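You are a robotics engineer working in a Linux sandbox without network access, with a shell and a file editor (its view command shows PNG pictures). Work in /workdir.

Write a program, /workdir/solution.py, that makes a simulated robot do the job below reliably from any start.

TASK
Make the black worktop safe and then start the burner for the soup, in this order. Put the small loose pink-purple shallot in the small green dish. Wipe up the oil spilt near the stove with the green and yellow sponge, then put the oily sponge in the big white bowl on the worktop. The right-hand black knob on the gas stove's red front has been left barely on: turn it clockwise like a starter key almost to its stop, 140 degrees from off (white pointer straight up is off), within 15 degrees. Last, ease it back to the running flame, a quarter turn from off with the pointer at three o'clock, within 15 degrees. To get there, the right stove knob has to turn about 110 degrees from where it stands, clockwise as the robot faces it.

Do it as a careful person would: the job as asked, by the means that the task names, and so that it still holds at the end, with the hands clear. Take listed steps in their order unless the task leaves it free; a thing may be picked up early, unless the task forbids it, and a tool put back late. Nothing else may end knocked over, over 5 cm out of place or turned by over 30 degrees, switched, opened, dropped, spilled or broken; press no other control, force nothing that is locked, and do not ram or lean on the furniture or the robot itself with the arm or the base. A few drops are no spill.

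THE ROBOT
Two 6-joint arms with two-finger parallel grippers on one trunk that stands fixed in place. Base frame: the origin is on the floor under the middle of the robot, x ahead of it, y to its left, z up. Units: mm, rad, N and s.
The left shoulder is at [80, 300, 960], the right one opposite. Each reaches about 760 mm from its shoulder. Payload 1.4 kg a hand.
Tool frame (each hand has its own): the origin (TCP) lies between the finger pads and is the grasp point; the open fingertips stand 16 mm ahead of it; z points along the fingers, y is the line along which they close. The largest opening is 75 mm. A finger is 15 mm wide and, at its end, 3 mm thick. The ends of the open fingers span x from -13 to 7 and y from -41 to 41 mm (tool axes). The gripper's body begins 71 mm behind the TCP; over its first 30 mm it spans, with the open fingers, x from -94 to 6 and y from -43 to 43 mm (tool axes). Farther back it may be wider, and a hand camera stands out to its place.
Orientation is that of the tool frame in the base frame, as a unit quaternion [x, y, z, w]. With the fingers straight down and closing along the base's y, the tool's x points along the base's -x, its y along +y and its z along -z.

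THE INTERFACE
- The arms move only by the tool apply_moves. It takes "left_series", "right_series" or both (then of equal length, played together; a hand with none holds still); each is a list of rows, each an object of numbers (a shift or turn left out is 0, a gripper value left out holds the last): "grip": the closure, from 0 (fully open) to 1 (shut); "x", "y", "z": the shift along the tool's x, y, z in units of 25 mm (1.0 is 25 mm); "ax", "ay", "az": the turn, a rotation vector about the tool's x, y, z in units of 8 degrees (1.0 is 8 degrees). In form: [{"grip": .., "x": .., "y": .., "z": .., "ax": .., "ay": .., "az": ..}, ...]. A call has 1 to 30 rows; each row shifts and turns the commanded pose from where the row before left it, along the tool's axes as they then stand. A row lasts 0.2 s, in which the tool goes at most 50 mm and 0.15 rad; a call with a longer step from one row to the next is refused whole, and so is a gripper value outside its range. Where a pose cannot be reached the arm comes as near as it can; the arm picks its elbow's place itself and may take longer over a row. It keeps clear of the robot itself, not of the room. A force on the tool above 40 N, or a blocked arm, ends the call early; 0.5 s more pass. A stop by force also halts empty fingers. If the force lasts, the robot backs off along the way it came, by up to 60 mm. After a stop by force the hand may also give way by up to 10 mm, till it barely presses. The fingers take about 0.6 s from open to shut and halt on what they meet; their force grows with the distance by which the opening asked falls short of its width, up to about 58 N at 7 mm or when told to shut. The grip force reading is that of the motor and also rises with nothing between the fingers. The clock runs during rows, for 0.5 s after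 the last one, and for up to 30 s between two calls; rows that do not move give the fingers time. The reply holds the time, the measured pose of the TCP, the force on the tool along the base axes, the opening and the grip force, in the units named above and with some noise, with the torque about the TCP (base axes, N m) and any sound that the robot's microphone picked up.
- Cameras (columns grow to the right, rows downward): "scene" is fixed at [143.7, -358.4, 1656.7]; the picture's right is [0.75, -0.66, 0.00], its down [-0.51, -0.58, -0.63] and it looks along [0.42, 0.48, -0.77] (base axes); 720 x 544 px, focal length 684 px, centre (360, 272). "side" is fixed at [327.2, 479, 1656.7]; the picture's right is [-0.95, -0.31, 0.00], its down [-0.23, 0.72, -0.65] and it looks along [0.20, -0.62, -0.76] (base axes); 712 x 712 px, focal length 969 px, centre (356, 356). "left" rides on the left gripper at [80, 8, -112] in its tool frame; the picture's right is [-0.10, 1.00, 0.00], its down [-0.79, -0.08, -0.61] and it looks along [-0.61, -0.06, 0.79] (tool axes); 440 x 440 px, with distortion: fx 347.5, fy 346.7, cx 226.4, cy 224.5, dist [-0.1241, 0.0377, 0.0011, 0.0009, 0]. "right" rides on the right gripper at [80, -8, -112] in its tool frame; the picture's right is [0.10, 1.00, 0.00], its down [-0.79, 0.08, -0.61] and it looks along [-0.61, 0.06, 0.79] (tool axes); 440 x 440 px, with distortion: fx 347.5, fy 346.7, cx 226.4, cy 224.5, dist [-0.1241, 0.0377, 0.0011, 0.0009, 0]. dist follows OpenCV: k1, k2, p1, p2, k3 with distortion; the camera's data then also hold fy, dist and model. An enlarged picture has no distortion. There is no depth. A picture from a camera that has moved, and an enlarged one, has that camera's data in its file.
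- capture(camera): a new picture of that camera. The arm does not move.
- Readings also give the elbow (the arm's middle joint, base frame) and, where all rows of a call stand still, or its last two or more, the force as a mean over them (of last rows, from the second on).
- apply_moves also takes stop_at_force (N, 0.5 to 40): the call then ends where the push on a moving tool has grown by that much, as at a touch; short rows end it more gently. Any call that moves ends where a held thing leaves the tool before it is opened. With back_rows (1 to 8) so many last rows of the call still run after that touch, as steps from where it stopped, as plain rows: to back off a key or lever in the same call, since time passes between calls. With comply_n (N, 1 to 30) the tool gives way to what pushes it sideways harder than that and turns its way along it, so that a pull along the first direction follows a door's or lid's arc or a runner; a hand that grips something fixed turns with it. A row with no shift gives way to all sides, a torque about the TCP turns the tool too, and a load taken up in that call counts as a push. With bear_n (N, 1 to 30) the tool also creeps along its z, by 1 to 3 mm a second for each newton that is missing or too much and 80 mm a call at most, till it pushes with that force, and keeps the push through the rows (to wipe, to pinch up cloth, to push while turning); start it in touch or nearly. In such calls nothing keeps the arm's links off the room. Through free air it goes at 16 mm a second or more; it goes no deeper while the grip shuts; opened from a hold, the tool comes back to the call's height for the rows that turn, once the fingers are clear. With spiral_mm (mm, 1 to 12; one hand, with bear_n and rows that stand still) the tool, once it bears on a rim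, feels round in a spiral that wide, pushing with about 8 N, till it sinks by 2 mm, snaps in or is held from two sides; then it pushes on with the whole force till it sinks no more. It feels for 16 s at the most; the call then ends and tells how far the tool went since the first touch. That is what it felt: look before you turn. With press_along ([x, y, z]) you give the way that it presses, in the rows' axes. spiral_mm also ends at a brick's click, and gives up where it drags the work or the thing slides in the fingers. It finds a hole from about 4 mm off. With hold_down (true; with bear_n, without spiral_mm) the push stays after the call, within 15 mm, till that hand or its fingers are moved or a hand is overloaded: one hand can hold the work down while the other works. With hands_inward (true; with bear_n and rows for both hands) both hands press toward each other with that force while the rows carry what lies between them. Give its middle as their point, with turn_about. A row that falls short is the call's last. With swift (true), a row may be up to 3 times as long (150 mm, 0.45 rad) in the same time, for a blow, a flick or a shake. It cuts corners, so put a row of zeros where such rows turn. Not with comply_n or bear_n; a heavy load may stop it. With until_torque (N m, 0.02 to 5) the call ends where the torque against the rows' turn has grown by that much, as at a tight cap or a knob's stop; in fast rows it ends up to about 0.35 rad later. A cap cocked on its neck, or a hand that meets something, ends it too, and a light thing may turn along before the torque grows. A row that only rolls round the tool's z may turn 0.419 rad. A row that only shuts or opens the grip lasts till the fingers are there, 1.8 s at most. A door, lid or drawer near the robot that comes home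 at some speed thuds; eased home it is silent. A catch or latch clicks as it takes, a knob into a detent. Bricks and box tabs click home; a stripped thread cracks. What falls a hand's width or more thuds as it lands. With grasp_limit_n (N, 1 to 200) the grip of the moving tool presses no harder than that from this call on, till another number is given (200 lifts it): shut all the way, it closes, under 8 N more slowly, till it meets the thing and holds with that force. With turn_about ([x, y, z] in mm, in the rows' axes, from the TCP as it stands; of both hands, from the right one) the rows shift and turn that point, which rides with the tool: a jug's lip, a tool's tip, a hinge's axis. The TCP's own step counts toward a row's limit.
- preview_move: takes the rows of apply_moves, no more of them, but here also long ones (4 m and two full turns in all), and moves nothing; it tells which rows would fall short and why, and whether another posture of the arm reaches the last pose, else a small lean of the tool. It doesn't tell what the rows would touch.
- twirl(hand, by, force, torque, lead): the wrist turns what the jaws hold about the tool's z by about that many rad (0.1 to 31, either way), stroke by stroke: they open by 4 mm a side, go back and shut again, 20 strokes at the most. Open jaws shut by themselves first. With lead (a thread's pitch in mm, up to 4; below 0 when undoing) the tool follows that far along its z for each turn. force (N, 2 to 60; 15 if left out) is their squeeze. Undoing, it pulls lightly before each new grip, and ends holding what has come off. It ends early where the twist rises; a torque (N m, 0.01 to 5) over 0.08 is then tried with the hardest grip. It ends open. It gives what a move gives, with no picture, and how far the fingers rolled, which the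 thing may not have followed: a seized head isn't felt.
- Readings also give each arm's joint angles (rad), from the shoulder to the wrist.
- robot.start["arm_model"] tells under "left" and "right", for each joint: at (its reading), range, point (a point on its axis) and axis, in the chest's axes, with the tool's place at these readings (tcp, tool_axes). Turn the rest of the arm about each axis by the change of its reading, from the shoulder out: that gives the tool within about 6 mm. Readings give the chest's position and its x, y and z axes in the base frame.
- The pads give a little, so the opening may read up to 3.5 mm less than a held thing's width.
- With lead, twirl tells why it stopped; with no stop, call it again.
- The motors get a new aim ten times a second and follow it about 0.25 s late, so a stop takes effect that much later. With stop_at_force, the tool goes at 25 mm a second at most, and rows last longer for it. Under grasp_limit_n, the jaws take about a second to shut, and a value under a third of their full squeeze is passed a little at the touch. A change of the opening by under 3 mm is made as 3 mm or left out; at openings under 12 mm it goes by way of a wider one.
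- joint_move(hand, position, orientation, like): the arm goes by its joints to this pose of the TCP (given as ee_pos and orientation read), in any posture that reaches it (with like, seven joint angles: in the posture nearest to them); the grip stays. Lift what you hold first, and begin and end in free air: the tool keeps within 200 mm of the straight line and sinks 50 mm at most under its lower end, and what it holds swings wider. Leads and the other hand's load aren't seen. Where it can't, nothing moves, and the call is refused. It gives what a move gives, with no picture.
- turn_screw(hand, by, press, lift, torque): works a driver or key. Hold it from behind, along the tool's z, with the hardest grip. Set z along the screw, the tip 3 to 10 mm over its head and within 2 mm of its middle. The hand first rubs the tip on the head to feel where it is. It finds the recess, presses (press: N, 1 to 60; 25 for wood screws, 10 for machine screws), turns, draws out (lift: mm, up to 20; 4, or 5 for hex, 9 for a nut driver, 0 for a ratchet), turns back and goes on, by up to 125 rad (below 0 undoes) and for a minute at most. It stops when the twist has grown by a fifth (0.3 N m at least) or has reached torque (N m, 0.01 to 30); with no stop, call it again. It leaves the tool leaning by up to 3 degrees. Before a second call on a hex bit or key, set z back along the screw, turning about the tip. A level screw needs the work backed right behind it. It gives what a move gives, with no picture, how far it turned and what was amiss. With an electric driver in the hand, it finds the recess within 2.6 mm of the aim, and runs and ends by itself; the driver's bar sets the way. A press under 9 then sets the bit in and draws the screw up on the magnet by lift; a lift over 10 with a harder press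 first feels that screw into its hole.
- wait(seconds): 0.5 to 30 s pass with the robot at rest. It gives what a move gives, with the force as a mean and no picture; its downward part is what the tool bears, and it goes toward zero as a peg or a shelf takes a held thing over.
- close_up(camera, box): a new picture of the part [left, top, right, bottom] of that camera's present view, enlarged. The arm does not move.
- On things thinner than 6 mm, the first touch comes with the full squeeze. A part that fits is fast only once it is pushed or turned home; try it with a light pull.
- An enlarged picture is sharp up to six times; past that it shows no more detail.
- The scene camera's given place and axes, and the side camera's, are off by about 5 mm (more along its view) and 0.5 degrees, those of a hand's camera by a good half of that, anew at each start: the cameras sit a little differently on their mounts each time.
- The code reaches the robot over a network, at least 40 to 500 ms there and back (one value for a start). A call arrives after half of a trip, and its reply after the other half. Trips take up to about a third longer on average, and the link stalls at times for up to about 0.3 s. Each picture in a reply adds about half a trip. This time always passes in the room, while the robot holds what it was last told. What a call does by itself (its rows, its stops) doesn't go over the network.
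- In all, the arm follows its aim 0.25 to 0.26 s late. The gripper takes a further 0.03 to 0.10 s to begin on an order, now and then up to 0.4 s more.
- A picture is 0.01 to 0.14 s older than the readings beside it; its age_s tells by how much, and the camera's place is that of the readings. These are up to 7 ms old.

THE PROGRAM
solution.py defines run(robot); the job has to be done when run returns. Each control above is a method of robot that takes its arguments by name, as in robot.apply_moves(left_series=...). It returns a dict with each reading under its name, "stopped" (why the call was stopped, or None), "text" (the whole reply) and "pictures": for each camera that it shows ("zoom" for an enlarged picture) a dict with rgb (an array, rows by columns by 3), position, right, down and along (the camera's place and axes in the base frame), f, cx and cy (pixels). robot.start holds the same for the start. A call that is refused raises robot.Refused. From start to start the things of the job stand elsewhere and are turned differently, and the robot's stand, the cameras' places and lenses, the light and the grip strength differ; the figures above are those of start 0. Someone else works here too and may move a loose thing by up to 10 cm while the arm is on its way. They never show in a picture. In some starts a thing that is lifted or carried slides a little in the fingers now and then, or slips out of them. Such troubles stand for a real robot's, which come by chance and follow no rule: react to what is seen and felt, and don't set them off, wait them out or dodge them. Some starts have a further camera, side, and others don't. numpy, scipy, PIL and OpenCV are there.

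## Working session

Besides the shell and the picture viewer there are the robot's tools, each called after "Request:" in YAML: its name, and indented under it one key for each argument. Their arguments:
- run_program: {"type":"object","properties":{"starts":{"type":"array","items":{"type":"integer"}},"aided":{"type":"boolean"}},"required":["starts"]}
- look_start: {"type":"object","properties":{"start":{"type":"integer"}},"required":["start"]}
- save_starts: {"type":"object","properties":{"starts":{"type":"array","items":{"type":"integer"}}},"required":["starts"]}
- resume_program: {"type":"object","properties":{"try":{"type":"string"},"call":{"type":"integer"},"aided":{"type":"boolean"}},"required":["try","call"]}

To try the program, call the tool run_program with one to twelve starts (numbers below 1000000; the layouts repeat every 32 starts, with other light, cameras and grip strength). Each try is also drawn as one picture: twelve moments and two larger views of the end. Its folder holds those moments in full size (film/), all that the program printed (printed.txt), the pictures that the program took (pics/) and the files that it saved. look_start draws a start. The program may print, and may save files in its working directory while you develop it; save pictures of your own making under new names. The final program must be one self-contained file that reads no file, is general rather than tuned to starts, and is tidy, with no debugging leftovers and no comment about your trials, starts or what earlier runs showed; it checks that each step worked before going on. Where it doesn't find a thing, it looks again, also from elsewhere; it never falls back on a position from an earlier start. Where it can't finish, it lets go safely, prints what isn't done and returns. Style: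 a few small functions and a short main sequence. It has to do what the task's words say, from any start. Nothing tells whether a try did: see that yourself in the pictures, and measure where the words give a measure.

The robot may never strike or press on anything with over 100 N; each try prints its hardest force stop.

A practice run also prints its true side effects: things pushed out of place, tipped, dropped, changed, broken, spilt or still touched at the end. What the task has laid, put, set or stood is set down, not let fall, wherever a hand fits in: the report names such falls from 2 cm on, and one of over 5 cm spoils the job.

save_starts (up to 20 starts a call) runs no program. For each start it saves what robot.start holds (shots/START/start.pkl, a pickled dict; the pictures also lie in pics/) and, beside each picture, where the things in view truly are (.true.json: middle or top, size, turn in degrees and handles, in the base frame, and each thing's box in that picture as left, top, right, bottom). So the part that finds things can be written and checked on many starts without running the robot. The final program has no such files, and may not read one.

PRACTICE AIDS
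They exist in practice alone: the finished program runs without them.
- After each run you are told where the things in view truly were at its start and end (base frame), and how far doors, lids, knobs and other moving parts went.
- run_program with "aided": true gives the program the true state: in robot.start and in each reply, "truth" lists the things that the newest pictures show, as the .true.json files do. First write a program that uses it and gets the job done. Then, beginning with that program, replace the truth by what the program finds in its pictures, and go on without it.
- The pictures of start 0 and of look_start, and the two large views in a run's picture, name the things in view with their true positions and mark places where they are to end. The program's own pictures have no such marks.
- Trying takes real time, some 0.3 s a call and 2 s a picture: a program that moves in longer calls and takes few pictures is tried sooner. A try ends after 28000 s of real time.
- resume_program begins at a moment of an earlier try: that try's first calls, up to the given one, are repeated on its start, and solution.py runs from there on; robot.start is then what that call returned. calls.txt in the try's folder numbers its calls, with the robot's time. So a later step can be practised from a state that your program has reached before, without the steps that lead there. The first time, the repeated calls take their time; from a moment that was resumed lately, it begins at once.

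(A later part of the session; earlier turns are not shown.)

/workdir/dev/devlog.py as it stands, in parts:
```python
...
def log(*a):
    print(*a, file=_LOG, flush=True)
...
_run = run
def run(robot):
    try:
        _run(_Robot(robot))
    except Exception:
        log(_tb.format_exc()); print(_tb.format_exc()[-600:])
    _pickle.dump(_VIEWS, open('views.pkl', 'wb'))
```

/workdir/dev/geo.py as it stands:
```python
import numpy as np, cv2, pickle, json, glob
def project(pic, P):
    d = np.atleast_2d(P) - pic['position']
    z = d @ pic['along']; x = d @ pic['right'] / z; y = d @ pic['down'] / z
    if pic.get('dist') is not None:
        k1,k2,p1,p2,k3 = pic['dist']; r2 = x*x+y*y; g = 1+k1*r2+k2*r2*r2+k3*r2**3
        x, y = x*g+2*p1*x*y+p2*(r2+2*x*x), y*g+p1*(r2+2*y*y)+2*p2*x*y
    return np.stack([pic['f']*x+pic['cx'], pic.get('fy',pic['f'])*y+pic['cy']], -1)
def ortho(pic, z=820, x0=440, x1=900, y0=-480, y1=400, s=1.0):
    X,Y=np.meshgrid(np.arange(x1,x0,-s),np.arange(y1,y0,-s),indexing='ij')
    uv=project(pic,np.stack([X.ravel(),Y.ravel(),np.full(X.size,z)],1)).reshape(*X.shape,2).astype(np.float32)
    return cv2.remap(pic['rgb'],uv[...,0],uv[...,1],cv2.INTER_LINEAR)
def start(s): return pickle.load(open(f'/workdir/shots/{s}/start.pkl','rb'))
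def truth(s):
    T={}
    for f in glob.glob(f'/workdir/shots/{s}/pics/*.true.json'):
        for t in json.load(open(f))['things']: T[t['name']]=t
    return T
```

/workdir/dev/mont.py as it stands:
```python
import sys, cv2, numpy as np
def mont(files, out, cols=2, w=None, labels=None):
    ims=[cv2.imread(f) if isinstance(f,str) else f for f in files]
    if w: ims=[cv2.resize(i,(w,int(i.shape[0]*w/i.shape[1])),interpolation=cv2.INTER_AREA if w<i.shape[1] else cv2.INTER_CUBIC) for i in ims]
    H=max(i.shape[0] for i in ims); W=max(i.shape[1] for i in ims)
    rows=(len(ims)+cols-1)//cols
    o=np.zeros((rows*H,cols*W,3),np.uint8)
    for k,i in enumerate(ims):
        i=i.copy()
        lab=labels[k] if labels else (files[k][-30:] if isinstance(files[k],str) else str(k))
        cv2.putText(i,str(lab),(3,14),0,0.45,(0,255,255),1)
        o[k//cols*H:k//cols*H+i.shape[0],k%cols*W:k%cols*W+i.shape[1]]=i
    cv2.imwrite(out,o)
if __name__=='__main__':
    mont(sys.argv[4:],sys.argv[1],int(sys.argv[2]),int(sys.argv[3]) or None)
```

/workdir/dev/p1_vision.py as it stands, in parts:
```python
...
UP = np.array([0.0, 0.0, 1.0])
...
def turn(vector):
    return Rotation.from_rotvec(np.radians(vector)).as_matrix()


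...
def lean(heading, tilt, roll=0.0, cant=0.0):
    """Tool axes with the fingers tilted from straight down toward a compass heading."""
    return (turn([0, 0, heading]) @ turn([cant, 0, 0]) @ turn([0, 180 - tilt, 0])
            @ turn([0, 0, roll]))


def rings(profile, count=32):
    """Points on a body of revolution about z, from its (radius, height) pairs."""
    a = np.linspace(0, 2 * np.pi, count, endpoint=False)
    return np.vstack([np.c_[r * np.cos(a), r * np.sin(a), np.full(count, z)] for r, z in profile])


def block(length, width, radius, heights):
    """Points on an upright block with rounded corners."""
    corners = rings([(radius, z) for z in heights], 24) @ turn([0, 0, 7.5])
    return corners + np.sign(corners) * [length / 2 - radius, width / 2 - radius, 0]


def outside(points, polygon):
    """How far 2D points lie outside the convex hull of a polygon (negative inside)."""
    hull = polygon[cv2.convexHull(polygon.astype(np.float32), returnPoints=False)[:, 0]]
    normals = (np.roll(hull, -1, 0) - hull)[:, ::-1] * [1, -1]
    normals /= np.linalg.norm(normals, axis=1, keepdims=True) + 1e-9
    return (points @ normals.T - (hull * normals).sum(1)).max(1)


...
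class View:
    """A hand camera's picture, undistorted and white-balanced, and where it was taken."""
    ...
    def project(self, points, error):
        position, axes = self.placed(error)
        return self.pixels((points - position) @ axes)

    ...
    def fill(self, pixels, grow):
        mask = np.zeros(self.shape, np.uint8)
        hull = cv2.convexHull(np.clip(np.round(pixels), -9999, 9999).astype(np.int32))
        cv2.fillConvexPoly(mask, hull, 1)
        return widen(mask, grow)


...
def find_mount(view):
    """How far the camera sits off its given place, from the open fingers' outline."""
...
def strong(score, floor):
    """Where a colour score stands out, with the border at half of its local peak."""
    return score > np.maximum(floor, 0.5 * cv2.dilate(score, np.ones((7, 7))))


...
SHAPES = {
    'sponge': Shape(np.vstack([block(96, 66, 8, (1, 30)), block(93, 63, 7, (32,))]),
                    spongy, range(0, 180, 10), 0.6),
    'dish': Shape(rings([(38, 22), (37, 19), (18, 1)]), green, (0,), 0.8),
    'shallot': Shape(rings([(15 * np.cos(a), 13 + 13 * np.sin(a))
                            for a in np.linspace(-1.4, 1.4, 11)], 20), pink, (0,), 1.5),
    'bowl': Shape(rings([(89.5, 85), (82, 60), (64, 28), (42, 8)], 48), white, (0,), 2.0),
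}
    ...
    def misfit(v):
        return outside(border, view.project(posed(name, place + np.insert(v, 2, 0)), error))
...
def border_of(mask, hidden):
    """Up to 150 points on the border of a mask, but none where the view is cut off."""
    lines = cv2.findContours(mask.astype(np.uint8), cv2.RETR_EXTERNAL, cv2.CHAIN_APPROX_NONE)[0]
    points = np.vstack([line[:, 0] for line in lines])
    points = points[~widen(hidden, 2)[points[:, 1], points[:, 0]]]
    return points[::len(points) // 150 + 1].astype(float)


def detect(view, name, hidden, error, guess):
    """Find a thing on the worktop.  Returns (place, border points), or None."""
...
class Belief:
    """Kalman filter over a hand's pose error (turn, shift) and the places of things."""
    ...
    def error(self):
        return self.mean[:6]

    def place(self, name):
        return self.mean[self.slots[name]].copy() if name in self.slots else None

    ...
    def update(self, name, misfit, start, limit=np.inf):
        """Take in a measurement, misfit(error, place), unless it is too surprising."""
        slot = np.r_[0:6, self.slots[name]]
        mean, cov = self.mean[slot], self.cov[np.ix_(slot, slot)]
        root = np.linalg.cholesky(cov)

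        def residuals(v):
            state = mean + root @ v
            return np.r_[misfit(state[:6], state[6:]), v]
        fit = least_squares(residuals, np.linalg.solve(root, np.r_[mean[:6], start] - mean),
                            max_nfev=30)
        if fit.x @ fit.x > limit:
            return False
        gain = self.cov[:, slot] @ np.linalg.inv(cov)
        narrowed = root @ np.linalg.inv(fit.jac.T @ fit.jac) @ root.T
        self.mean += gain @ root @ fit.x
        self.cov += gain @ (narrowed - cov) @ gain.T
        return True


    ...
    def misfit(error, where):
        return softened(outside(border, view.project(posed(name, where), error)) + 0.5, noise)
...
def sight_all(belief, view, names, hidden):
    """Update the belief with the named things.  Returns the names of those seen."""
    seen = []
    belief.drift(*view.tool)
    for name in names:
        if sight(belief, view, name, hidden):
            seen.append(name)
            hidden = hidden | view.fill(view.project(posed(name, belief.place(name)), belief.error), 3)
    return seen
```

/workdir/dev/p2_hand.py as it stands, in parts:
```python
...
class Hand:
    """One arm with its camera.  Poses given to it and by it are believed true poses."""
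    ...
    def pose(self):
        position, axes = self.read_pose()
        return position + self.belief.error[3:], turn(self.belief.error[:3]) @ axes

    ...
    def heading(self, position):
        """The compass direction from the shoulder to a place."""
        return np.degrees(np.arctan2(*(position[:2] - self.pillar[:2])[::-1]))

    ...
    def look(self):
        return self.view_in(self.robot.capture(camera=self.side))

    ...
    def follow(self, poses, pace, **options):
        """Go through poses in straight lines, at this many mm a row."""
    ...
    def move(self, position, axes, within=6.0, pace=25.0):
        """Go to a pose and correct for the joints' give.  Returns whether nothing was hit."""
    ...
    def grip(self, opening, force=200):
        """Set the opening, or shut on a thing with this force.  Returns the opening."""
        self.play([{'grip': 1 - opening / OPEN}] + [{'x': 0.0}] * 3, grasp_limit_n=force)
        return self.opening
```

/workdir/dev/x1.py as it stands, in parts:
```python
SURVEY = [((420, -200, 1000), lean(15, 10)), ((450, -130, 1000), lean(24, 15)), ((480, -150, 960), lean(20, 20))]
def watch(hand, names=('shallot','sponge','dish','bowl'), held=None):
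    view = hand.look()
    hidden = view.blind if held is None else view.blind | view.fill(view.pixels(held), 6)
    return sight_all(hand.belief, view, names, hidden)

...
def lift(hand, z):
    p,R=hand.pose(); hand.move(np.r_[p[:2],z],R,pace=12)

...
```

View /workdir/dev/m1.png

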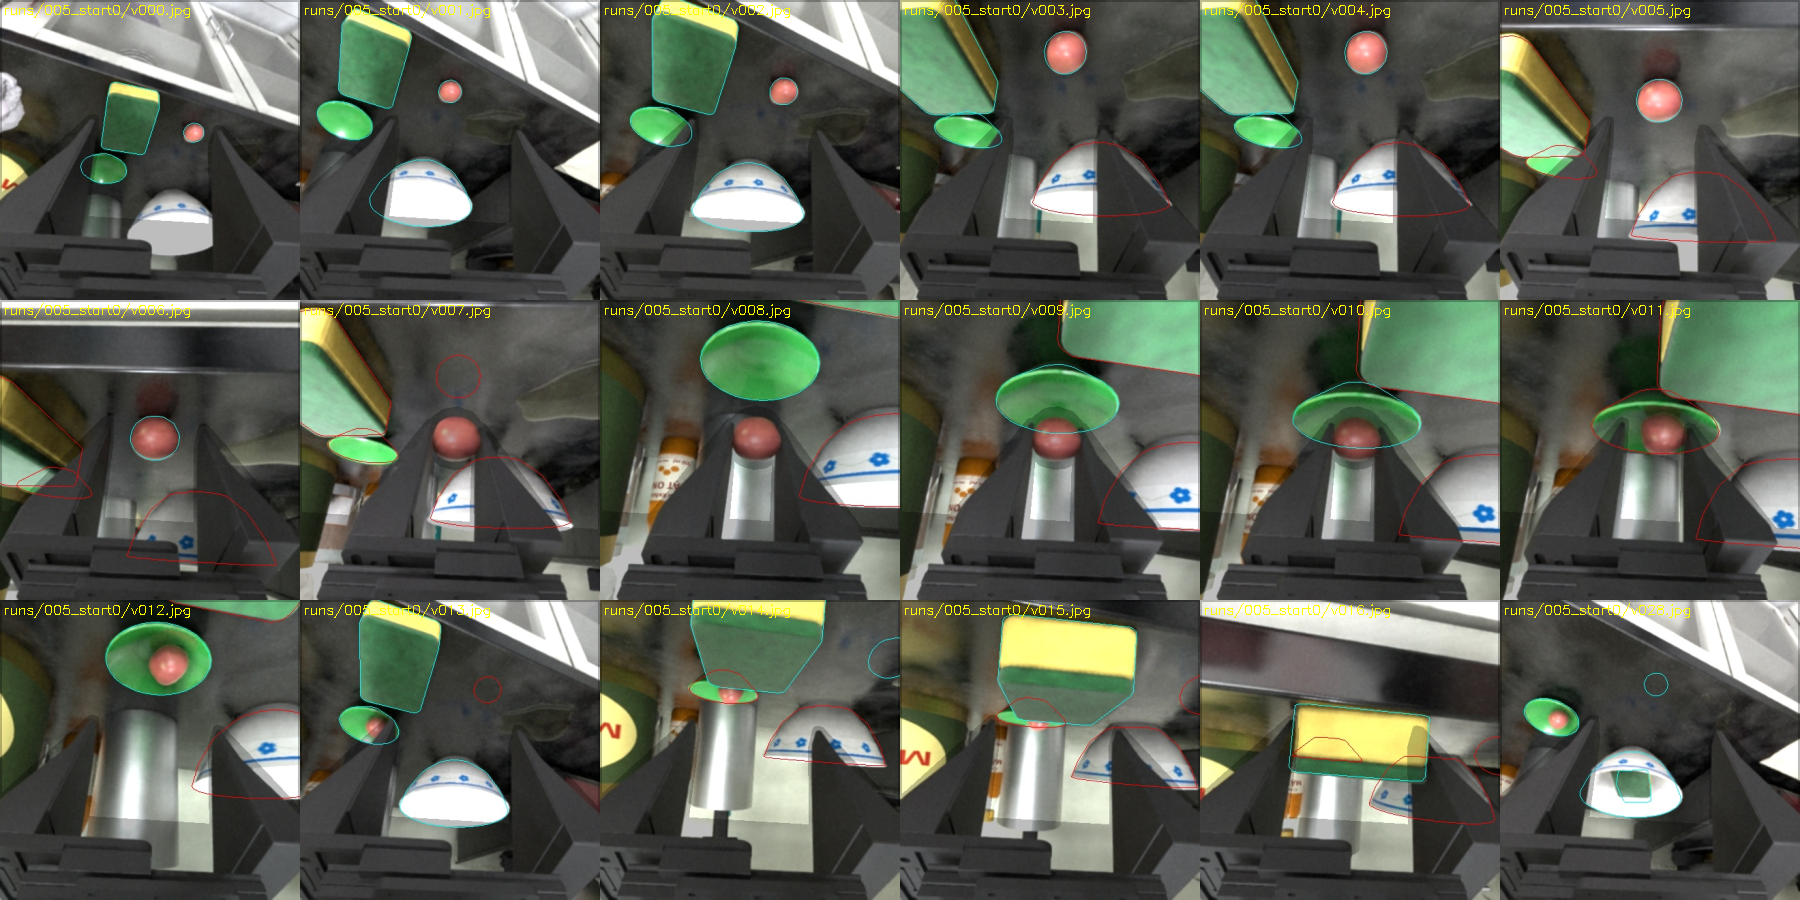

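```bash
cd /workdir/runs/005_start0/pics; python3 - <<'E'
import sys; sys.path.insert(0,'/workdir/dev')
from mont import mont
import cv2, numpy as np
ims=[];lab=[]
for n in ('064_right','076_right','082_right','089_right','093_right','097_right','101_right','108_right','111_right'):
    ims.append(np.clip(cv2.imread(n+'.png')*1.4,0,255).astype(np.uint8)); lab.append(n)
for n,b in (('080_scene',(330,200)),('083_scene',(300,170)),('090_scene',(300,170)),('102_scene',(380,130)),('105_scene',(380,130))):
    ims.append(np.clip(cv2.imread(n+'.png')[b[1]:b[1]+280,b[0]:b[0]+280]*1.4,0,255).astype(np.uint8)); lab.append(n)
ims.append(np.clip(cv2.imread('091_side.png')[300:560,130:390]*1.8,0,255).astype(np.uint8)); lab.append('side')
mont(ims,'/workdir/dev/m1.png',5,350,lab)
E
```

```text
(no output)
```

View /workdir/dev/m1.png

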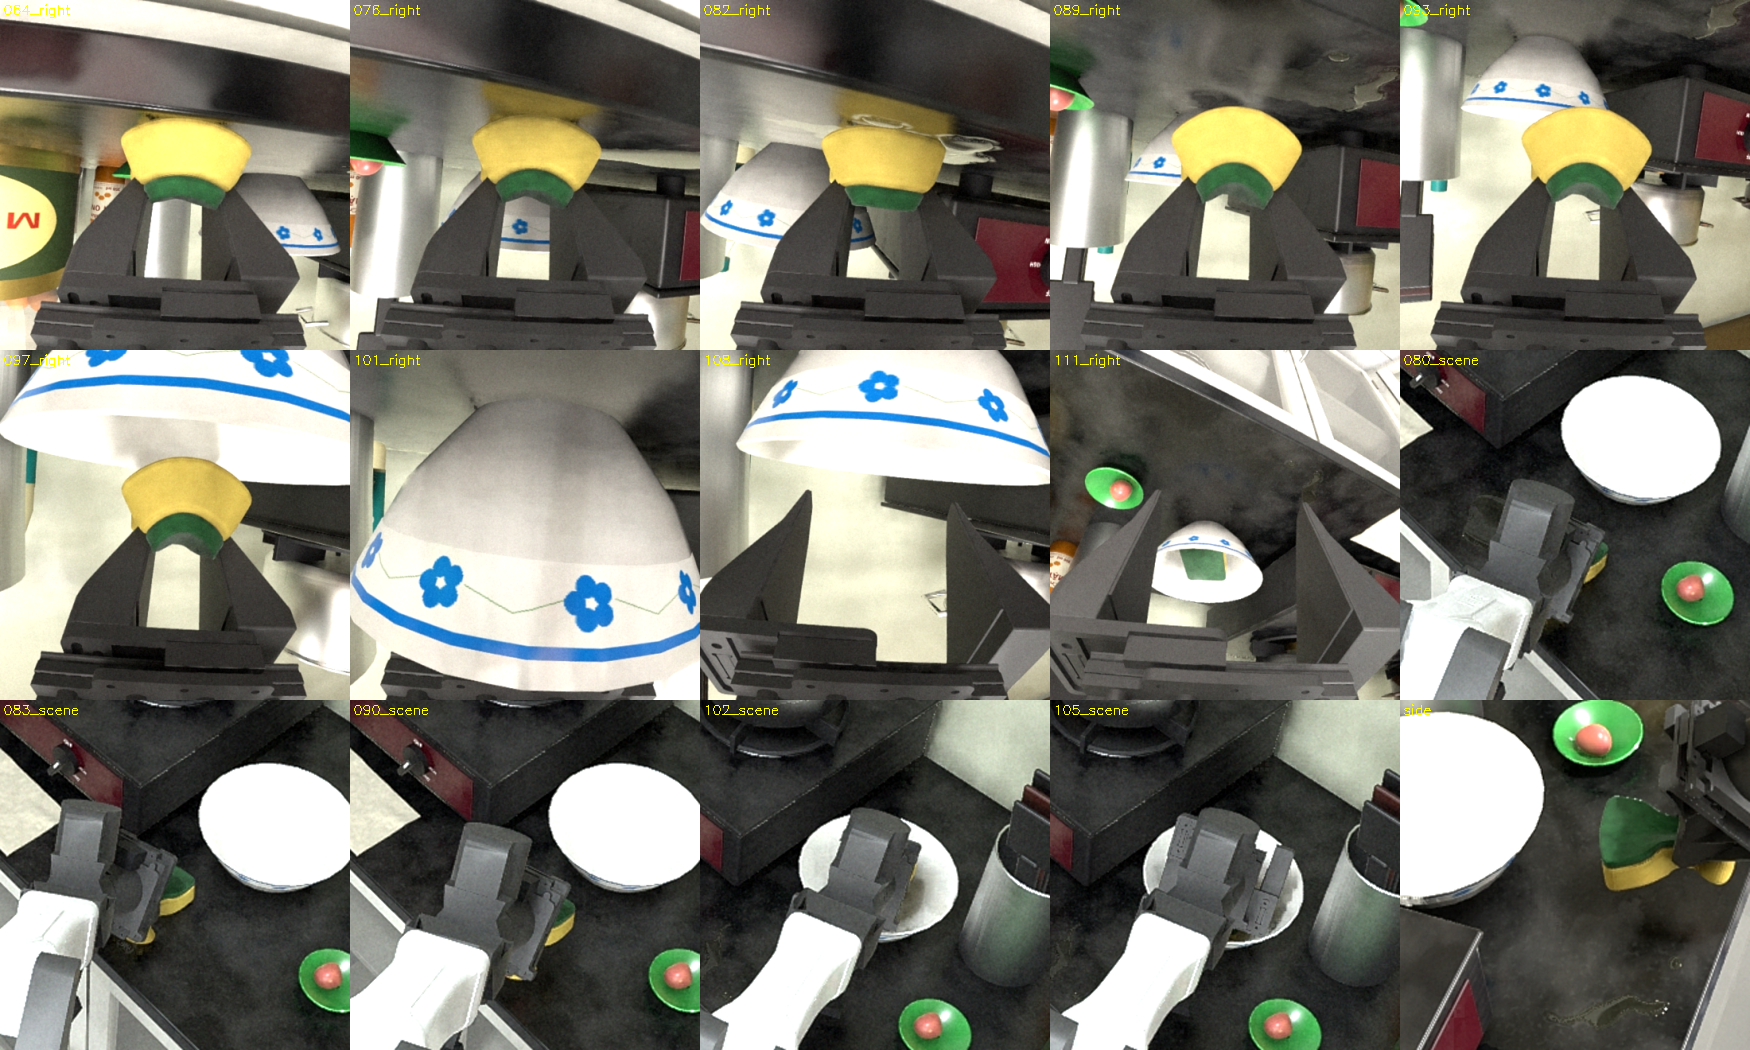

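```bash
cd /workdir && cat > dev/kfit.py <<'E'
import sys,pickle; sys.path.insert(0,'/workdir/dev')
exec(open('/workdir/dev/p1_vision.py').read())
import geo; from mont import mont
np.set_printoptions(suppress=True,precision=1,linewidth=200)
def mk(pic,last,h,mount): return View(pic,np.array(last[h+'_ee_pos']),Rotation.from_quat(last[h+'_orientation']).as_matrix(),last[h+'_grip_width'],mount)
L=pickle.load(open('runs/003_start0/log.pkl','rb')); st=geo.start(0)
mount=find_mount(mk(st['pictures']['left'],st,'left',0))
V=[mk(p,l,c,mount) for t,c,p,l,tr in L if c=='left']
def red(rgb):
    r,g,b=cv2.split(rgb); return strong(r-g,np.maximum(9,0.1*r))&(abs(g-b)<0.7*(r-g))
data=[];ims=[]
for v in V:
    m=red(v.rgb)&~v.blind
    hole=cv2.morphologyEx((~m).astype(np.uint8),cv2.MORPH_OPEN,cv2.getStructuringElement(2,(15,15)))
    n,lab,stt,mid=cv2.connectedComponentsWithStats(hole)
    u=v.project(np.array([603,190,892.]),np.zeros(6)); i=1+np.argmin(np.linalg.norm(mid[1:]-u,axis=1))
    b=border_of(lab==i,v.blind); s=(v.rgb.min(2)>150)&(lab==i); ys,xs=np.nonzero(s); P=np.c_[xs,ys].astype(float); c=P.mean(0); d=np.linalg.svd(P-c)[2][0]; t=(P-c)@d
    data.append((b,np.array([c+d*t.min(),c+d*t.max()]),mid[i]))
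def model(g,a=30):
    R,t,Lh,w,h,r0,r1=g
    P=np.vstack([rings([(R,0),(R,t)],48),block(2*Lh,2*w,2,(t,t+h-1))]); S=np.array([[r0,0,t+h],[r1,0,t+h]])
    F=turn([a,0,0])@np.array([[0,0,-1],[0,1,0],[1,0,0.]])
    return P@F.T,S@F.T
def res(x):
    P,S=model(x[:7],x[10]); out=[]
    for k,(v,(b,s,m)) in enumerate(zip(V,data)):
        e=np.r_[x[11:14],x[14+3*k:17+3*k]]
        out.append((outside(b,v.project(P+x[7:10],e))+0.5)*0.4); u=v.project(S+x[7:10],e)
        if np.linalg.norm(s[0]-m)>np.linalg.norm(s[1]-m) and k>0: s=s[::-1]
        if k==0 and np.linalg.norm(u[0]-s[0])+np.linalg.norm(u[1]-s[1])>np.linalg.norm(u[0]-s[1])+np.linalg.norm(u[1]-s[0]): s=s[::-1]
        out.append((u-s).ravel()); out.append(x[14+3*k:17+3*k]/2)
    return np.concatenate(out+[[x[3]-6]])
x0=np.r_[21,10,21,6,18,6,19,617,190,892,30,np.zeros(15)]
f=least_squares(res,x0,loss='soft_l1'); x=f.x; print(x, np.abs(f.fun).mean())
P,S=model(x[:7],x[10])
for k,v in enumerate(V):
    e=np.r_[x[11:14],x[14+3*k:17+3*k]]; m=data[k][2].astype(int); o=np.clip(v.rgb[...,::-1]*1.6,0,255).astype(np.uint8)
    o=cv2.resize(o,None,fx=3,fy=3); 
    for p in data[k][0]: cv2.circle(o,tuple((p*3+1).astype(int)),1,(0,255,0))
    cv2.polylines(o,[cv2.convexHull((v.project(P+x[7:10],e)*3+1).astype(np.int32))],True,(255,255,0))
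    for p in v.project(S+x[7:10],e): cv2.circle(o,tuple((p*3+1).astype(int)),3,(0,0,255))
    ims.append(o[max(0,m[1]*3-200):m[1]*3+200,m[0]*3-200:m[0]*3+200])
mont(ims,'dev/m1.png',4,330)
E
python3 dev/kfit.py
cat > dev/bfit.py <<'E'
import sys,pickle; sys.path.insert(0,'/workdir/dev')
exec(open('/workdir/dev/p1_vision.py').read())
import geo
np.set_printoptions(suppress=True,precision=1,linewidth=200)
def mk(pic,last,h,mount): return View(pic,np.array(last[h+'_ee_pos']),Rotation.from_quat(last[h+'_orientation']).as_matrix(),last[h+'_grip_width'],mount)
data=[]
for s in (0,1,10,20):
    L=pickle.load(open(f'runs/004_start{s}/log.pkl','rb')); T=geo.truth(s); st=geo.start(s); mount=find_mount(mk(st['pictures']['right'],st,'right',0)); B=Belief()
    for k,(t,c,p,l,tr) in enumerate(L):
        v=mk(p,l,c,mount); seen=sight_all(B,v,['shallot','sponge','dish'],v.blind)
        if len(seen)<3 or k==0: continue
        off=(B.place('dish')[:2]-T['sauce dish']['centre'][:2]); pl=np.r_[T['noodle bowl']['centre'][:2]+off,820,0]
        f=detect(v,'bowl',v.blind,B.error,pl)
        if f: data.append((v,B.error.copy(),pl,f[1])); print(s,k,f[0][:2]-pl[:2],end='; ')
Z=(8,22,40,60,85)
def res(x): return np.concatenate([outside(b,v.project(rings(list(zip(x[:5],Z[:4]+(x[5],))),48)+pl[:3],e))+.5 for v,e,pl,b in data])
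f=least_squares(res,[42,58,72,82,89,85],loss='cauchy',f_scale=2); print('\n',f.x,np.median(abs(f.fun)))
E
python3 dev/bfit.py
```

```text
0 1 [5.7 4.1]; 0 2 [6.4 4.4]; 1 1 [5.4 4.7]; 1 7 [  70.7 -137.5]; 10 1 [ 6.5 -1.4]; 10 2 [8.9 1.2]; 10 4 [ 3.9 -4.1]; 10 8 [7.4 1.4]; 10 11 [ 6.3 -1.6]; 
 [41.4 29.1 30.7 64.  92.1 84.3] 1.7513479374834446Traceback (most recent call last):
  File "/workdir/dev/kfit.py", line 17, in <module>
    b=border_of(lab==i,v.blind); s=(v.rgb.min(2)>150)&(lab==i); ys,xs=np.nonzero(s); P=np.c_[xs,ys].astype(float); c=P.mean(0); d=np.linalg.svd(P-c)[2][0]; t=(P-c)@d
                                                                                                                                  ~~~~~~~~~~~~~^^^^^
    u, s, vh = gufunc(a, signature=signature)
               ~~~~~~^^^^^^^^^^^^^^^^^^^^^^^^
numpy._core._exceptions._ArrayMemoryError: Unable to allocate 6.65 GiB for an array with shape (29868, 29868) and data type float64
```

View /workdir/dev/m1.png

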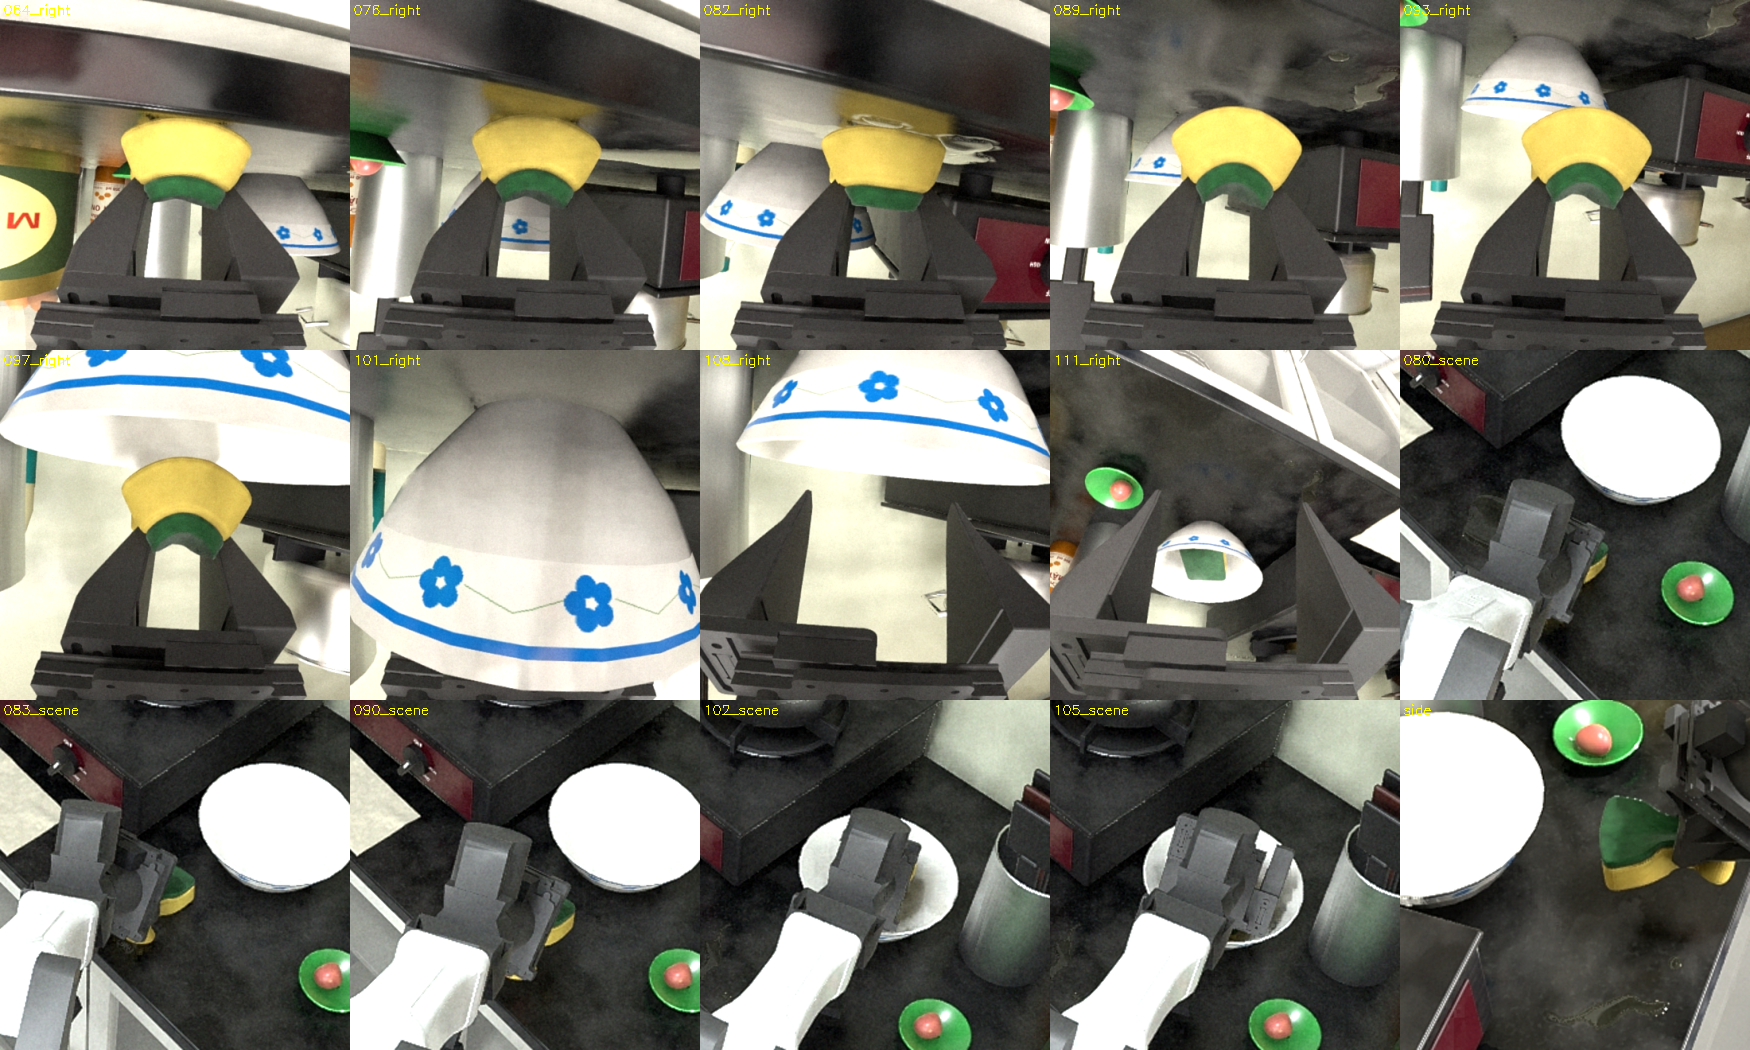

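```bash
cd /workdir && python3 - <<'E'
s=open('dev/kfit.py').read()
s=s.replace("    hole=cv2.morphologyEx((~m).astype(np.uint8)","    n,lab,stt,mid=cv2.connectedComponentsWithStats(m.astype(np.uint8)); panel=v.fill(np.argwhere(lab==1+stt[1:,4].argmax())[:,::-1],0)\n    hole=cv2.morphologyEx((panel&~m&(v.rgb.min(2)<999)).astype(np.uint8)")
s=s.replace("np.linalg.svd(P-c)","np.linalg.svd(P-c,full_matrices=False)")
s=s.replace("s=(v.rgb.min(2)>150)&(lab==i);","s=(v.rgb.min(2)>150)&(lab==i); n2,l2,s2,_=cv2.connectedComponentsWithStats(s.astype(np.uint8)); s=l2==1+s2[1:,4].argmax();")
open('dev/kfit.py','w').write(s)
s=open('dev/bfit.py').read()
s=s.replace("if f: data","if f and np.linalg.norm(f[0][:2]-pl[:2])<20: data")
s=s[:s.index('Z=(8')]+'''
def prof(x): return [(x[0],x[1]),(x[2],40),(x[3],62),(x[4],x[5])]
def res(x): return np.concatenate([outside(b,v.project(rings(prof(x),48)+pl[:3],e))+.5 for v,e,pl,b in data]+[[x[1]-4,(x[5]-85)*3]])
f=least_squares(res,[38,4,68,80,89,85],loss='cauchy',f_scale=2); print('\\n',f.x,np.median(abs(f.fun)))
SHAPES['bowl']=SHAPES['bowl']._replace(points=rings(prof(f.x),48))
for v,e,pl,b in data: print(detect(v,'bowl',v.blind,e,pl)[0][:2]-pl[:2],end=' ')
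'''
open('dev/bfit.py','w').write(s)
E
rm dev/m1.png; python3 dev/kfit.py; python3 dev/bfit.py
```

```text
[ 20.1   8.2  22.5   1.2  18.6   1.4  14.8 615.2 192.8 898.6  40.4   3.5 -11.5  -2.3 -10.2   1.   -5.    0.    1.5   0.5  -4.5   1.2  -4.6  26.9 -12.2   5.9] 1.2382028424647353
0 1 [5.7 4.1]; 0 2 [6.4 4.4]; 1 1 [5.4 4.7]; 10 1 [ 6.5 -1.4]; 10 2 [8.9 1.2]; 10 4 [ 3.9 -4.1]; 10 8 [7.4 1.4]; 10 11 [ 6.3 -1.6]; 
 [ 32.6   2.5  66.9 -58.3  89.   85.8] 1.010798956410266
[-0.2  2.3] [0.  1.6] [-0.8  1.7] [ 0.9 -2. ] [ 1.9 -1.5] [ 0.7 -0.6] [ 0.3 -0.7] [3.2 1.8] 
```

View /workdir/dev/m1.png

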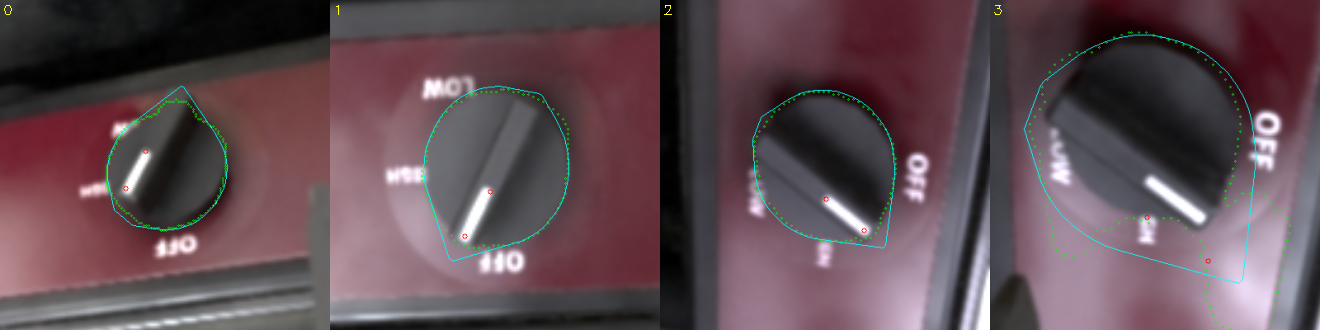

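```bash
cd /workdir && python3 - <<'E'
s=open('dev/p1_vision.py').read()
s=s.replace("rings([(89.5, 85), (82, 60), (64, 28), (42, 8)], 48)","rings([(89, 85), (67, 40), (33, 2)], 48)")
s=s.replace("""        if fit.x @ fit.x > limit:
            return False""","""        if 2 * fit.cost - np.sum(misfit(mean[:6], start) ** 2) > limit:
            return False""")
s=s.replace("""            seen.append(name)
            hidden = hidden""","""            seen.append(name)
        if name in belief.slots:
            hidden = hidden""")
open('dev/p1_vision.py','w').write(s)
s=open('dev/x1.py').read()
s=s[:s.index('def run(robot)')]+'''
def run(robot):
    hand = Hand(robot,'right'); B=hand.belief
    hand.move(np.array([410,-290,990.]),lean(0,10),within=12); watch(hand)
    for p,R in SURVEY[1:]:
        hand.move(np.array(p,float),R,within=12); watch(hand)
    hand.move(np.array([500,-60,950.]),lean(28,15),within=12); watch(hand)
    s=B.place('sponge'); h=hand.heading(s[:3]); d=(h-s[3]+90)%180-90; d=np.clip(d,-70,70); log('twist',d)
    hand.grip(48)
    def at(a,z):
        R=lean(h+a,35); return np.r_[s[:2],z]-R@[3,0,16],R
    hand.move(*at(-d/2,890)); watch(hand); s=B.place('sponge')
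    hand.move(*at(-d/2,858),within=3,pace=8); hand.follow([at(-d/2,842)],4); hand.look()
    hand.follow([at(a,843) for a in np.linspace(-d/2,d/2,8)[1:]],16); hand.look()
    lift(hand,910); watch(hand)
    hand.grip(75); hand.move(np.array(SURVEY[0][0],float),SURVEY[0][1]); watch(hand)
    left=Hand(robot,'left'); K=np.array(_STATE['truth']['right stove knob']['centre'])+[13,0,0]
    left.move(np.array([400,260,980.]),lean(0,15),within=20); left.look()
    left.move(np.array([470,200,960.]),lean(-5,50),within=10); left.look()
    def kp(a,back): return K-[23+back,0,0],turn([a-90,0,0])@lean(0,68)
    left.move(kp(30,110)[0]+UP*20,kp(30,0)[1]); left.look()
    left.move(*kp(30,50),within=3); left.look()
    left.move(*kp(30,15),within=2,pace=8); left.look()
    left.move(*kp(30,0),within=2,pace=5); left.look()
    left.grip(0,40); left.look()
    for a0,a1 in ((30,60),(60,100),(100,125),(125,137),(137,110),(110,90)):
        left.follow([kp(a,0) for a in np.linspace(a0,a1,6)[1:]],20); left.look()
        Q=left.pose()[1]; log('hand angle',np.degrees(np.arctan2(-Q[1,1],Q[2,1]))%180)
    left.grip(62); left.look()
    left.move(*kp(90,50)); left.look()
'''
open('dev/x2.py','w').write(s)
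E
cat dev/p1_vision.py dev/p2_hand.py dev/x2.py dev/devlog.py > solution.py
```

```text
(no output)
```

Request:
run_program:
  starts: [26,29,2]
  aided: true

```text
start 26: the program ran to its end; ended at 92 s after 65 calls; force stops 1, the hardest at 40 N; side effects: bench sponge was laid on the spill, not wiped over it; picture: runs/006_start26/film.png
truly, at the start (base frame, mm): shallot middle [591.0, -176.0, 833.0], turned -73.0 degrees; sauce dish middle [680.0, -250.0, 831.0], turned -90.0 degrees; sponge middle [572.0, -284.0, 836.0]; noodle bowl middle [720.0, -100.0, 862.0], turned -90.0 degrees; right stove knob middle [603.0, 140.0, 892.0], turned to 30.0 degrees (shut 0.0, open 150.0); pot holder cloth middle [545.0, 215.0, 821.0], its own corners [[501.0, 317.0, 821.0], [492.0, 117.0, 821.0], [591.0, 113.0, 822.0], [600.0, 312.0, 821.0]], 100% lying open; bag of garlic middle [553.0, -430.0, 860.0], turned -90.0 degrees; stove rag middle [546.0, 487.0, 821.0], its own corners [[479.0, 577.0, 821.0], [514.0, 381.0, 821.0], [612.0, 397.0, 822.0], [577.0, 594.0, 821.0]], 100% lying open; lotus seed jar middle [610.0, -512.0, 885.0], turned -71.0 degrees; hand cream tube middle [560.0, -580.0, 935.0], turned -80.0 degrees; rice sack middle [290.0, -460.0, 597.0], turned -90.0 degrees; tan hand towel middle [236.0, 593.0, 800.0], its own corners [[109.0, 619.0, 714.0], [306.0, 487.0, 713.0], [393.0, 623.0, 824.0], [194.0, 750.0, 823.0]], 64% lying open; candied fruit tin middle [730.0, -430.0, 895.0], turned -80.0 degrees; fermented tofu jar middle [637.0, -586.0, 870.0], turned -90.0 degrees; bag of bags middle [449.0, -491.0, 601.0], turned -90.0 degrees; left stove knob middle [603.0, 610.0, 892.0], turned to 0.0 degrees (shut 0.0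, open 150.0)
truly, at the end (base frame, mm): shallot middle [591.0, -176.0, 833.0], turned -73.0 degrees; sauce dish middle [680.0, -250.0, 831.0], turned -90.0 degrees; sponge middle [567.0, -286.0, 836.0]; noodle bowl middle [720.0, -100.0, 862.0], turned -90.0 degrees; right stove knob middle [603.0, 140.0, 892.0], turned to 89.0 degrees (shut 0.0, open 150.0); pot holder cloth middle [545.0, 215.0, 821.0], its own corners [[501.0, 317.0, 821.0], [492.0, 117.0, 821.0], [591.0, 113.0, 822.0], [600.0, 312.0, 821.0]], 100% lying open; small pot middle [795.0, 150.0, 1025.0], turned -80.0 degrees; bag of garlic middle [553.0, -430.0, 860.0], turned -90.0 degrees; small pot lid middle [795.0, 150.0, 1092.0], turned -80.0 degrees; spatula middle [765.0, -240.0, 968.0], turned -90.0 degrees; stove rag middle [546.0, 487.0, 821.0], its own corners [[479.0, 577.0, 821.0], [514.0, 381.0, 821.0], [612.0, 397.0, 822.0], [577.0, 594.0, 821.0]], 100% lying open; spatula middle [775.0, -240.0, 975.0], turned -90.0 degrees; spatula middle [785.0, -240.0, 982.0], turned -90.0 degrees; lotus seed jar middle [610.0, -512.0, 885.0], turned -71.0 degrees; bag of rice crackers middle [731.0, -430.0, 1020.0], turned -80.0 degrees; candied fruit tin middle [730.0, -430.0, 895.0], turned -80.0 degrees
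truly, parts that move: right stove knob turns from 0 (shut) to 150 (open) degrees: 30 at the start, 29.9 to 138.4 on the way, 89 at the end; left stove knob turns from 0 (shut) to 150 (open) degrees: 0 at the start, 0 to 0 on the way, 0 at the end

start 29: the program ran to its end; ended at 73 s after 57 calls; force stops 0; side effects: bench sponge was laid on the spill, not wiped over it; picture: runs/006_start29/film.png
truly, at the start (base frame, mm): shallot middle [500.0, -158.0, 833.0], turned -169.0 degrees; sauce dish middle [680.0, -200.0, 831.0], turned -90.0 degrees; sponge middle [587.0, -156.0, 836.0]; noodle bowl middle [752.0, -25.0, 862.0], turned -86.0 degrees; right stove knob middle [603.0, 190.0, 892.0], turned to 30.0 degrees (shut 0.0, open 150.0); pot holder cloth middle [545.0, 265.0, 821.0], its own corners [[501.0, 367.0, 821.0], [492.0, 167.0, 821.0], [591.0, 163.0, 822.0], [600.0, 362.0, 821.0]], 100% lying open; bag of garlic middle [553.0, -380.0, 860.0], turned -90.0 degrees; lotus seed jar middle [610.0, -462.0, 885.0], turned -71.0 degrees; stove rag middle [546.0, 537.0, 821.0], its own corners [[479.0, 627.0, 821.0], [514.0, 431.0, 821.0], [612.0, 447.0, 822.0], [577.0, 644.0, 821.0]], 100% lying open; hand cream tube middle [560.0, -530.0, 935.0], turned -80.0 degrees; rice sack middle [290.0, -410.0, 597.0], turned -90.0 degrees; fermented tofu jar middle [637.0, -536.0, 870.0], turned -90.0 degrees; candied fruit tin middle [730.0, -380.0, 895.0], turned -80.0 degrees; bag of bags middle [449.0, -441.0, 601.0], turned -90.0 degrees; lime soda can middle [550.0, -630.0, 885.0], turned -75.0 degrees; bag of rice crackers middle [731.0, -380.0, 1020.0], turned -80.0 degrees
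truly, at the end (base frame, mm): shallot middle [500.0, -158.0, 833.0], turned -169.0 degrees; sauce dish middle [680.0, -200.0, 831.0], turned -90.0 degrees; sponge middle [593.0, -161.0, 836.0]; noodle bowl middle [752.0, -25.0, 862.0], turned -86.0 degrees; right stove knob middle [603.0, 190.0, 892.0], turned to 90.0 degrees (shut 0.0, open 150.0); pot holder cloth middle [545.0, 265.0, 821.0], its own corners [[501.0, 367.0, 821.0], [492.0, 167.0, 821.0], [591.0, 163.0, 822.0], [600.0, 362.0, 821.0]], 100% lying open; bag of garlic middle [553.0, -380.0, 860.0], turned -90.0 degrees; small pot middle [795.0, 200.0, 1025.0], turned -80.0 degrees; small pot lid middle [795.0, 200.0, 1092.0], turned -80.0 degrees; lotus seed jar middle [610.0, -462.0, 885.0], turned -71.0 degrees; spatula middle [765.0, -190.0, 968.0], turned -90.0 degrees; hand cream tube middle [560.0, -530.0, 935.0], turned -80.0 degrees; bag of rice crackers middle [731.0, -380.0, 1020.0], turned -80.0 degrees; spatula middle [775.0, -190.0, 975.0], turned -90.0 degrees; stove rag middle [546.0, 537.0, 821.0], its own corners [[479.0, 627.0, 821.0], [514.0, 431.0, 821.0], [612.0, 447.0, 822.0], [577.0, 644.0, 821.0]], 100% lying open; spatula middle [785.0, -190.0, 982.0], turned -90.0 degrees
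truly, parts that move: right stove knob turns from 0 (shut) to 150 (open) degrees: 30 at the start, 30 to 137.2 on the way, 90 at the end

start 2: the program ran to its end; ended at 79 s after 60 calls; force stops 2, the hardest at 43 N; side effects: bench sponge was laid on the spill, not wiped over it; picture: runs/006_start2/film.png
truly, at the start (base frame, mm): shallot middle [609.0, -147.0, 833.0], turned 100.0 degrees; sauce dish middle [730.0, -250.0, 831.0], turned -90.0 degrees; sponge middle [585.0, -239.0, 836.0]; noodle bowl middle [770.0, -100.0, 862.0], turned -90.0 degrees; right stove knob middle [653.0, 140.0, 892.0], turned to 30.0 degrees (shut 0.0, open 150.0); pot holder cloth middle [595.0, 215.0, 821.0], its own corners [[551.0, 317.0, 821.0], [542.0, 117.0, 821.0], [641.0, 113.0, 822.0], [650.0, 312.0, 821.0]], 100% lying open; bag of garlic middle [603.0, -430.0, 860.0], turned -90.0 degrees; stove rag middle [596.0, 487.0, 821.0], its own corners [[529.0, 577.0, 821.0], [564.0, 381.0, 821.0], [662.0, 397.0, 822.0], [627.0, 594.0, 821.0]], 100% lying open; rice sack middle [340.0, -460.0, 597.0], turned -90.0 degrees; tan hand towel middle [286.0, 593.0, 800.0], its own corners [[159.0, 619.0, 714.0], [356.0, 487.0, 713.0], [443.0, 623.0, 824.0], [244.0, 750.0, 823.0]], 64% lying open; lotus seed jar middle [660.0, -512.0, 885.0], turned -71.0 degrees; hand cream tube middle [610.0, -580.0, 935.0], turned -80.0 degrees; bag of bags middle [499.0, -491.0, 601.0], turned -90.0 degrees; left stove knob middle [653.0, 610.0, 892.0], turned to 0.0 degrees (shut 0.0, open 150.0); candied fruit tin middle [780.0, -430.0, 895.0], turned -80.0 degrees; fermented tofu jar middle [687.0, -586.0, 870.0], turned -90.0 degrees
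truly, at the end (base frame, mm): shallot middle [609.0, -147.0, 833.0], turned 100.0 degrees; sauce dish middle [730.0, -250.0, 831.0], turned -90.0 degrees; sponge middle [587.0, -243.0, 836.0]; noodle bowl middle [770.0, -100.0, 862.0], turned -90.0 degrees; right stove knob middle [653.0, 140.0, 892.0], turned to 92.7 degrees (shut 0.0, open 150.0); pot holder cloth middle [595.0, 215.0, 821.0], its own corners [[551.0, 317.0, 821.0], [542.0, 117.0, 821.0], [641.0, 113.0, 822.0], [650.0, 312.0, 821.0]], 100% lying open; small pot middle [845.0, 150.0, 1025.0], turned -80.0 degrees; small pot lid middle [845.0, 150.0, 1092.0], turned -80.0 degrees; bag of garlic middle [603.0, -430.0, 860.0], turned -90.0 degrees; stove rag middle [596.0, 487.0, 821.0], its own corners [[529.0, 577.0, 821.0], [564.0, 381.0, 821.0], [662.0, 397.0, 822.0], [627.0, 594.0, 821.0]], 100% lying open; spatula middle [815.0, -240.0, 968.0], turned -90.0 degrees; spatula middle [825.0, -240.0, 975.0], turned -90.0 degrees; lotus seed jar middle [660.0, -512.0, 885.0], turned -71.0 degrees; spatula middle [835.0, -240.0, 982.0], turned -90.0 degrees; hand cream tube middle [610.0, -580.0, 935.0], turned -80.0 degrees; bag of rice crackers middle [781.0, -430.0, 1020.0], turned -80.0 degrees
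truly, parts that move: right stove knob turns from 0 (shut) to 150 (open) degrees: 30 at the start, 29.9 to 138.6 on the way, 92.7 at the end; left stove knob turns from 0 (shut) to 150 (open) degrees: 0 at the start, 0 to 0 on the way, 0 at the end
```

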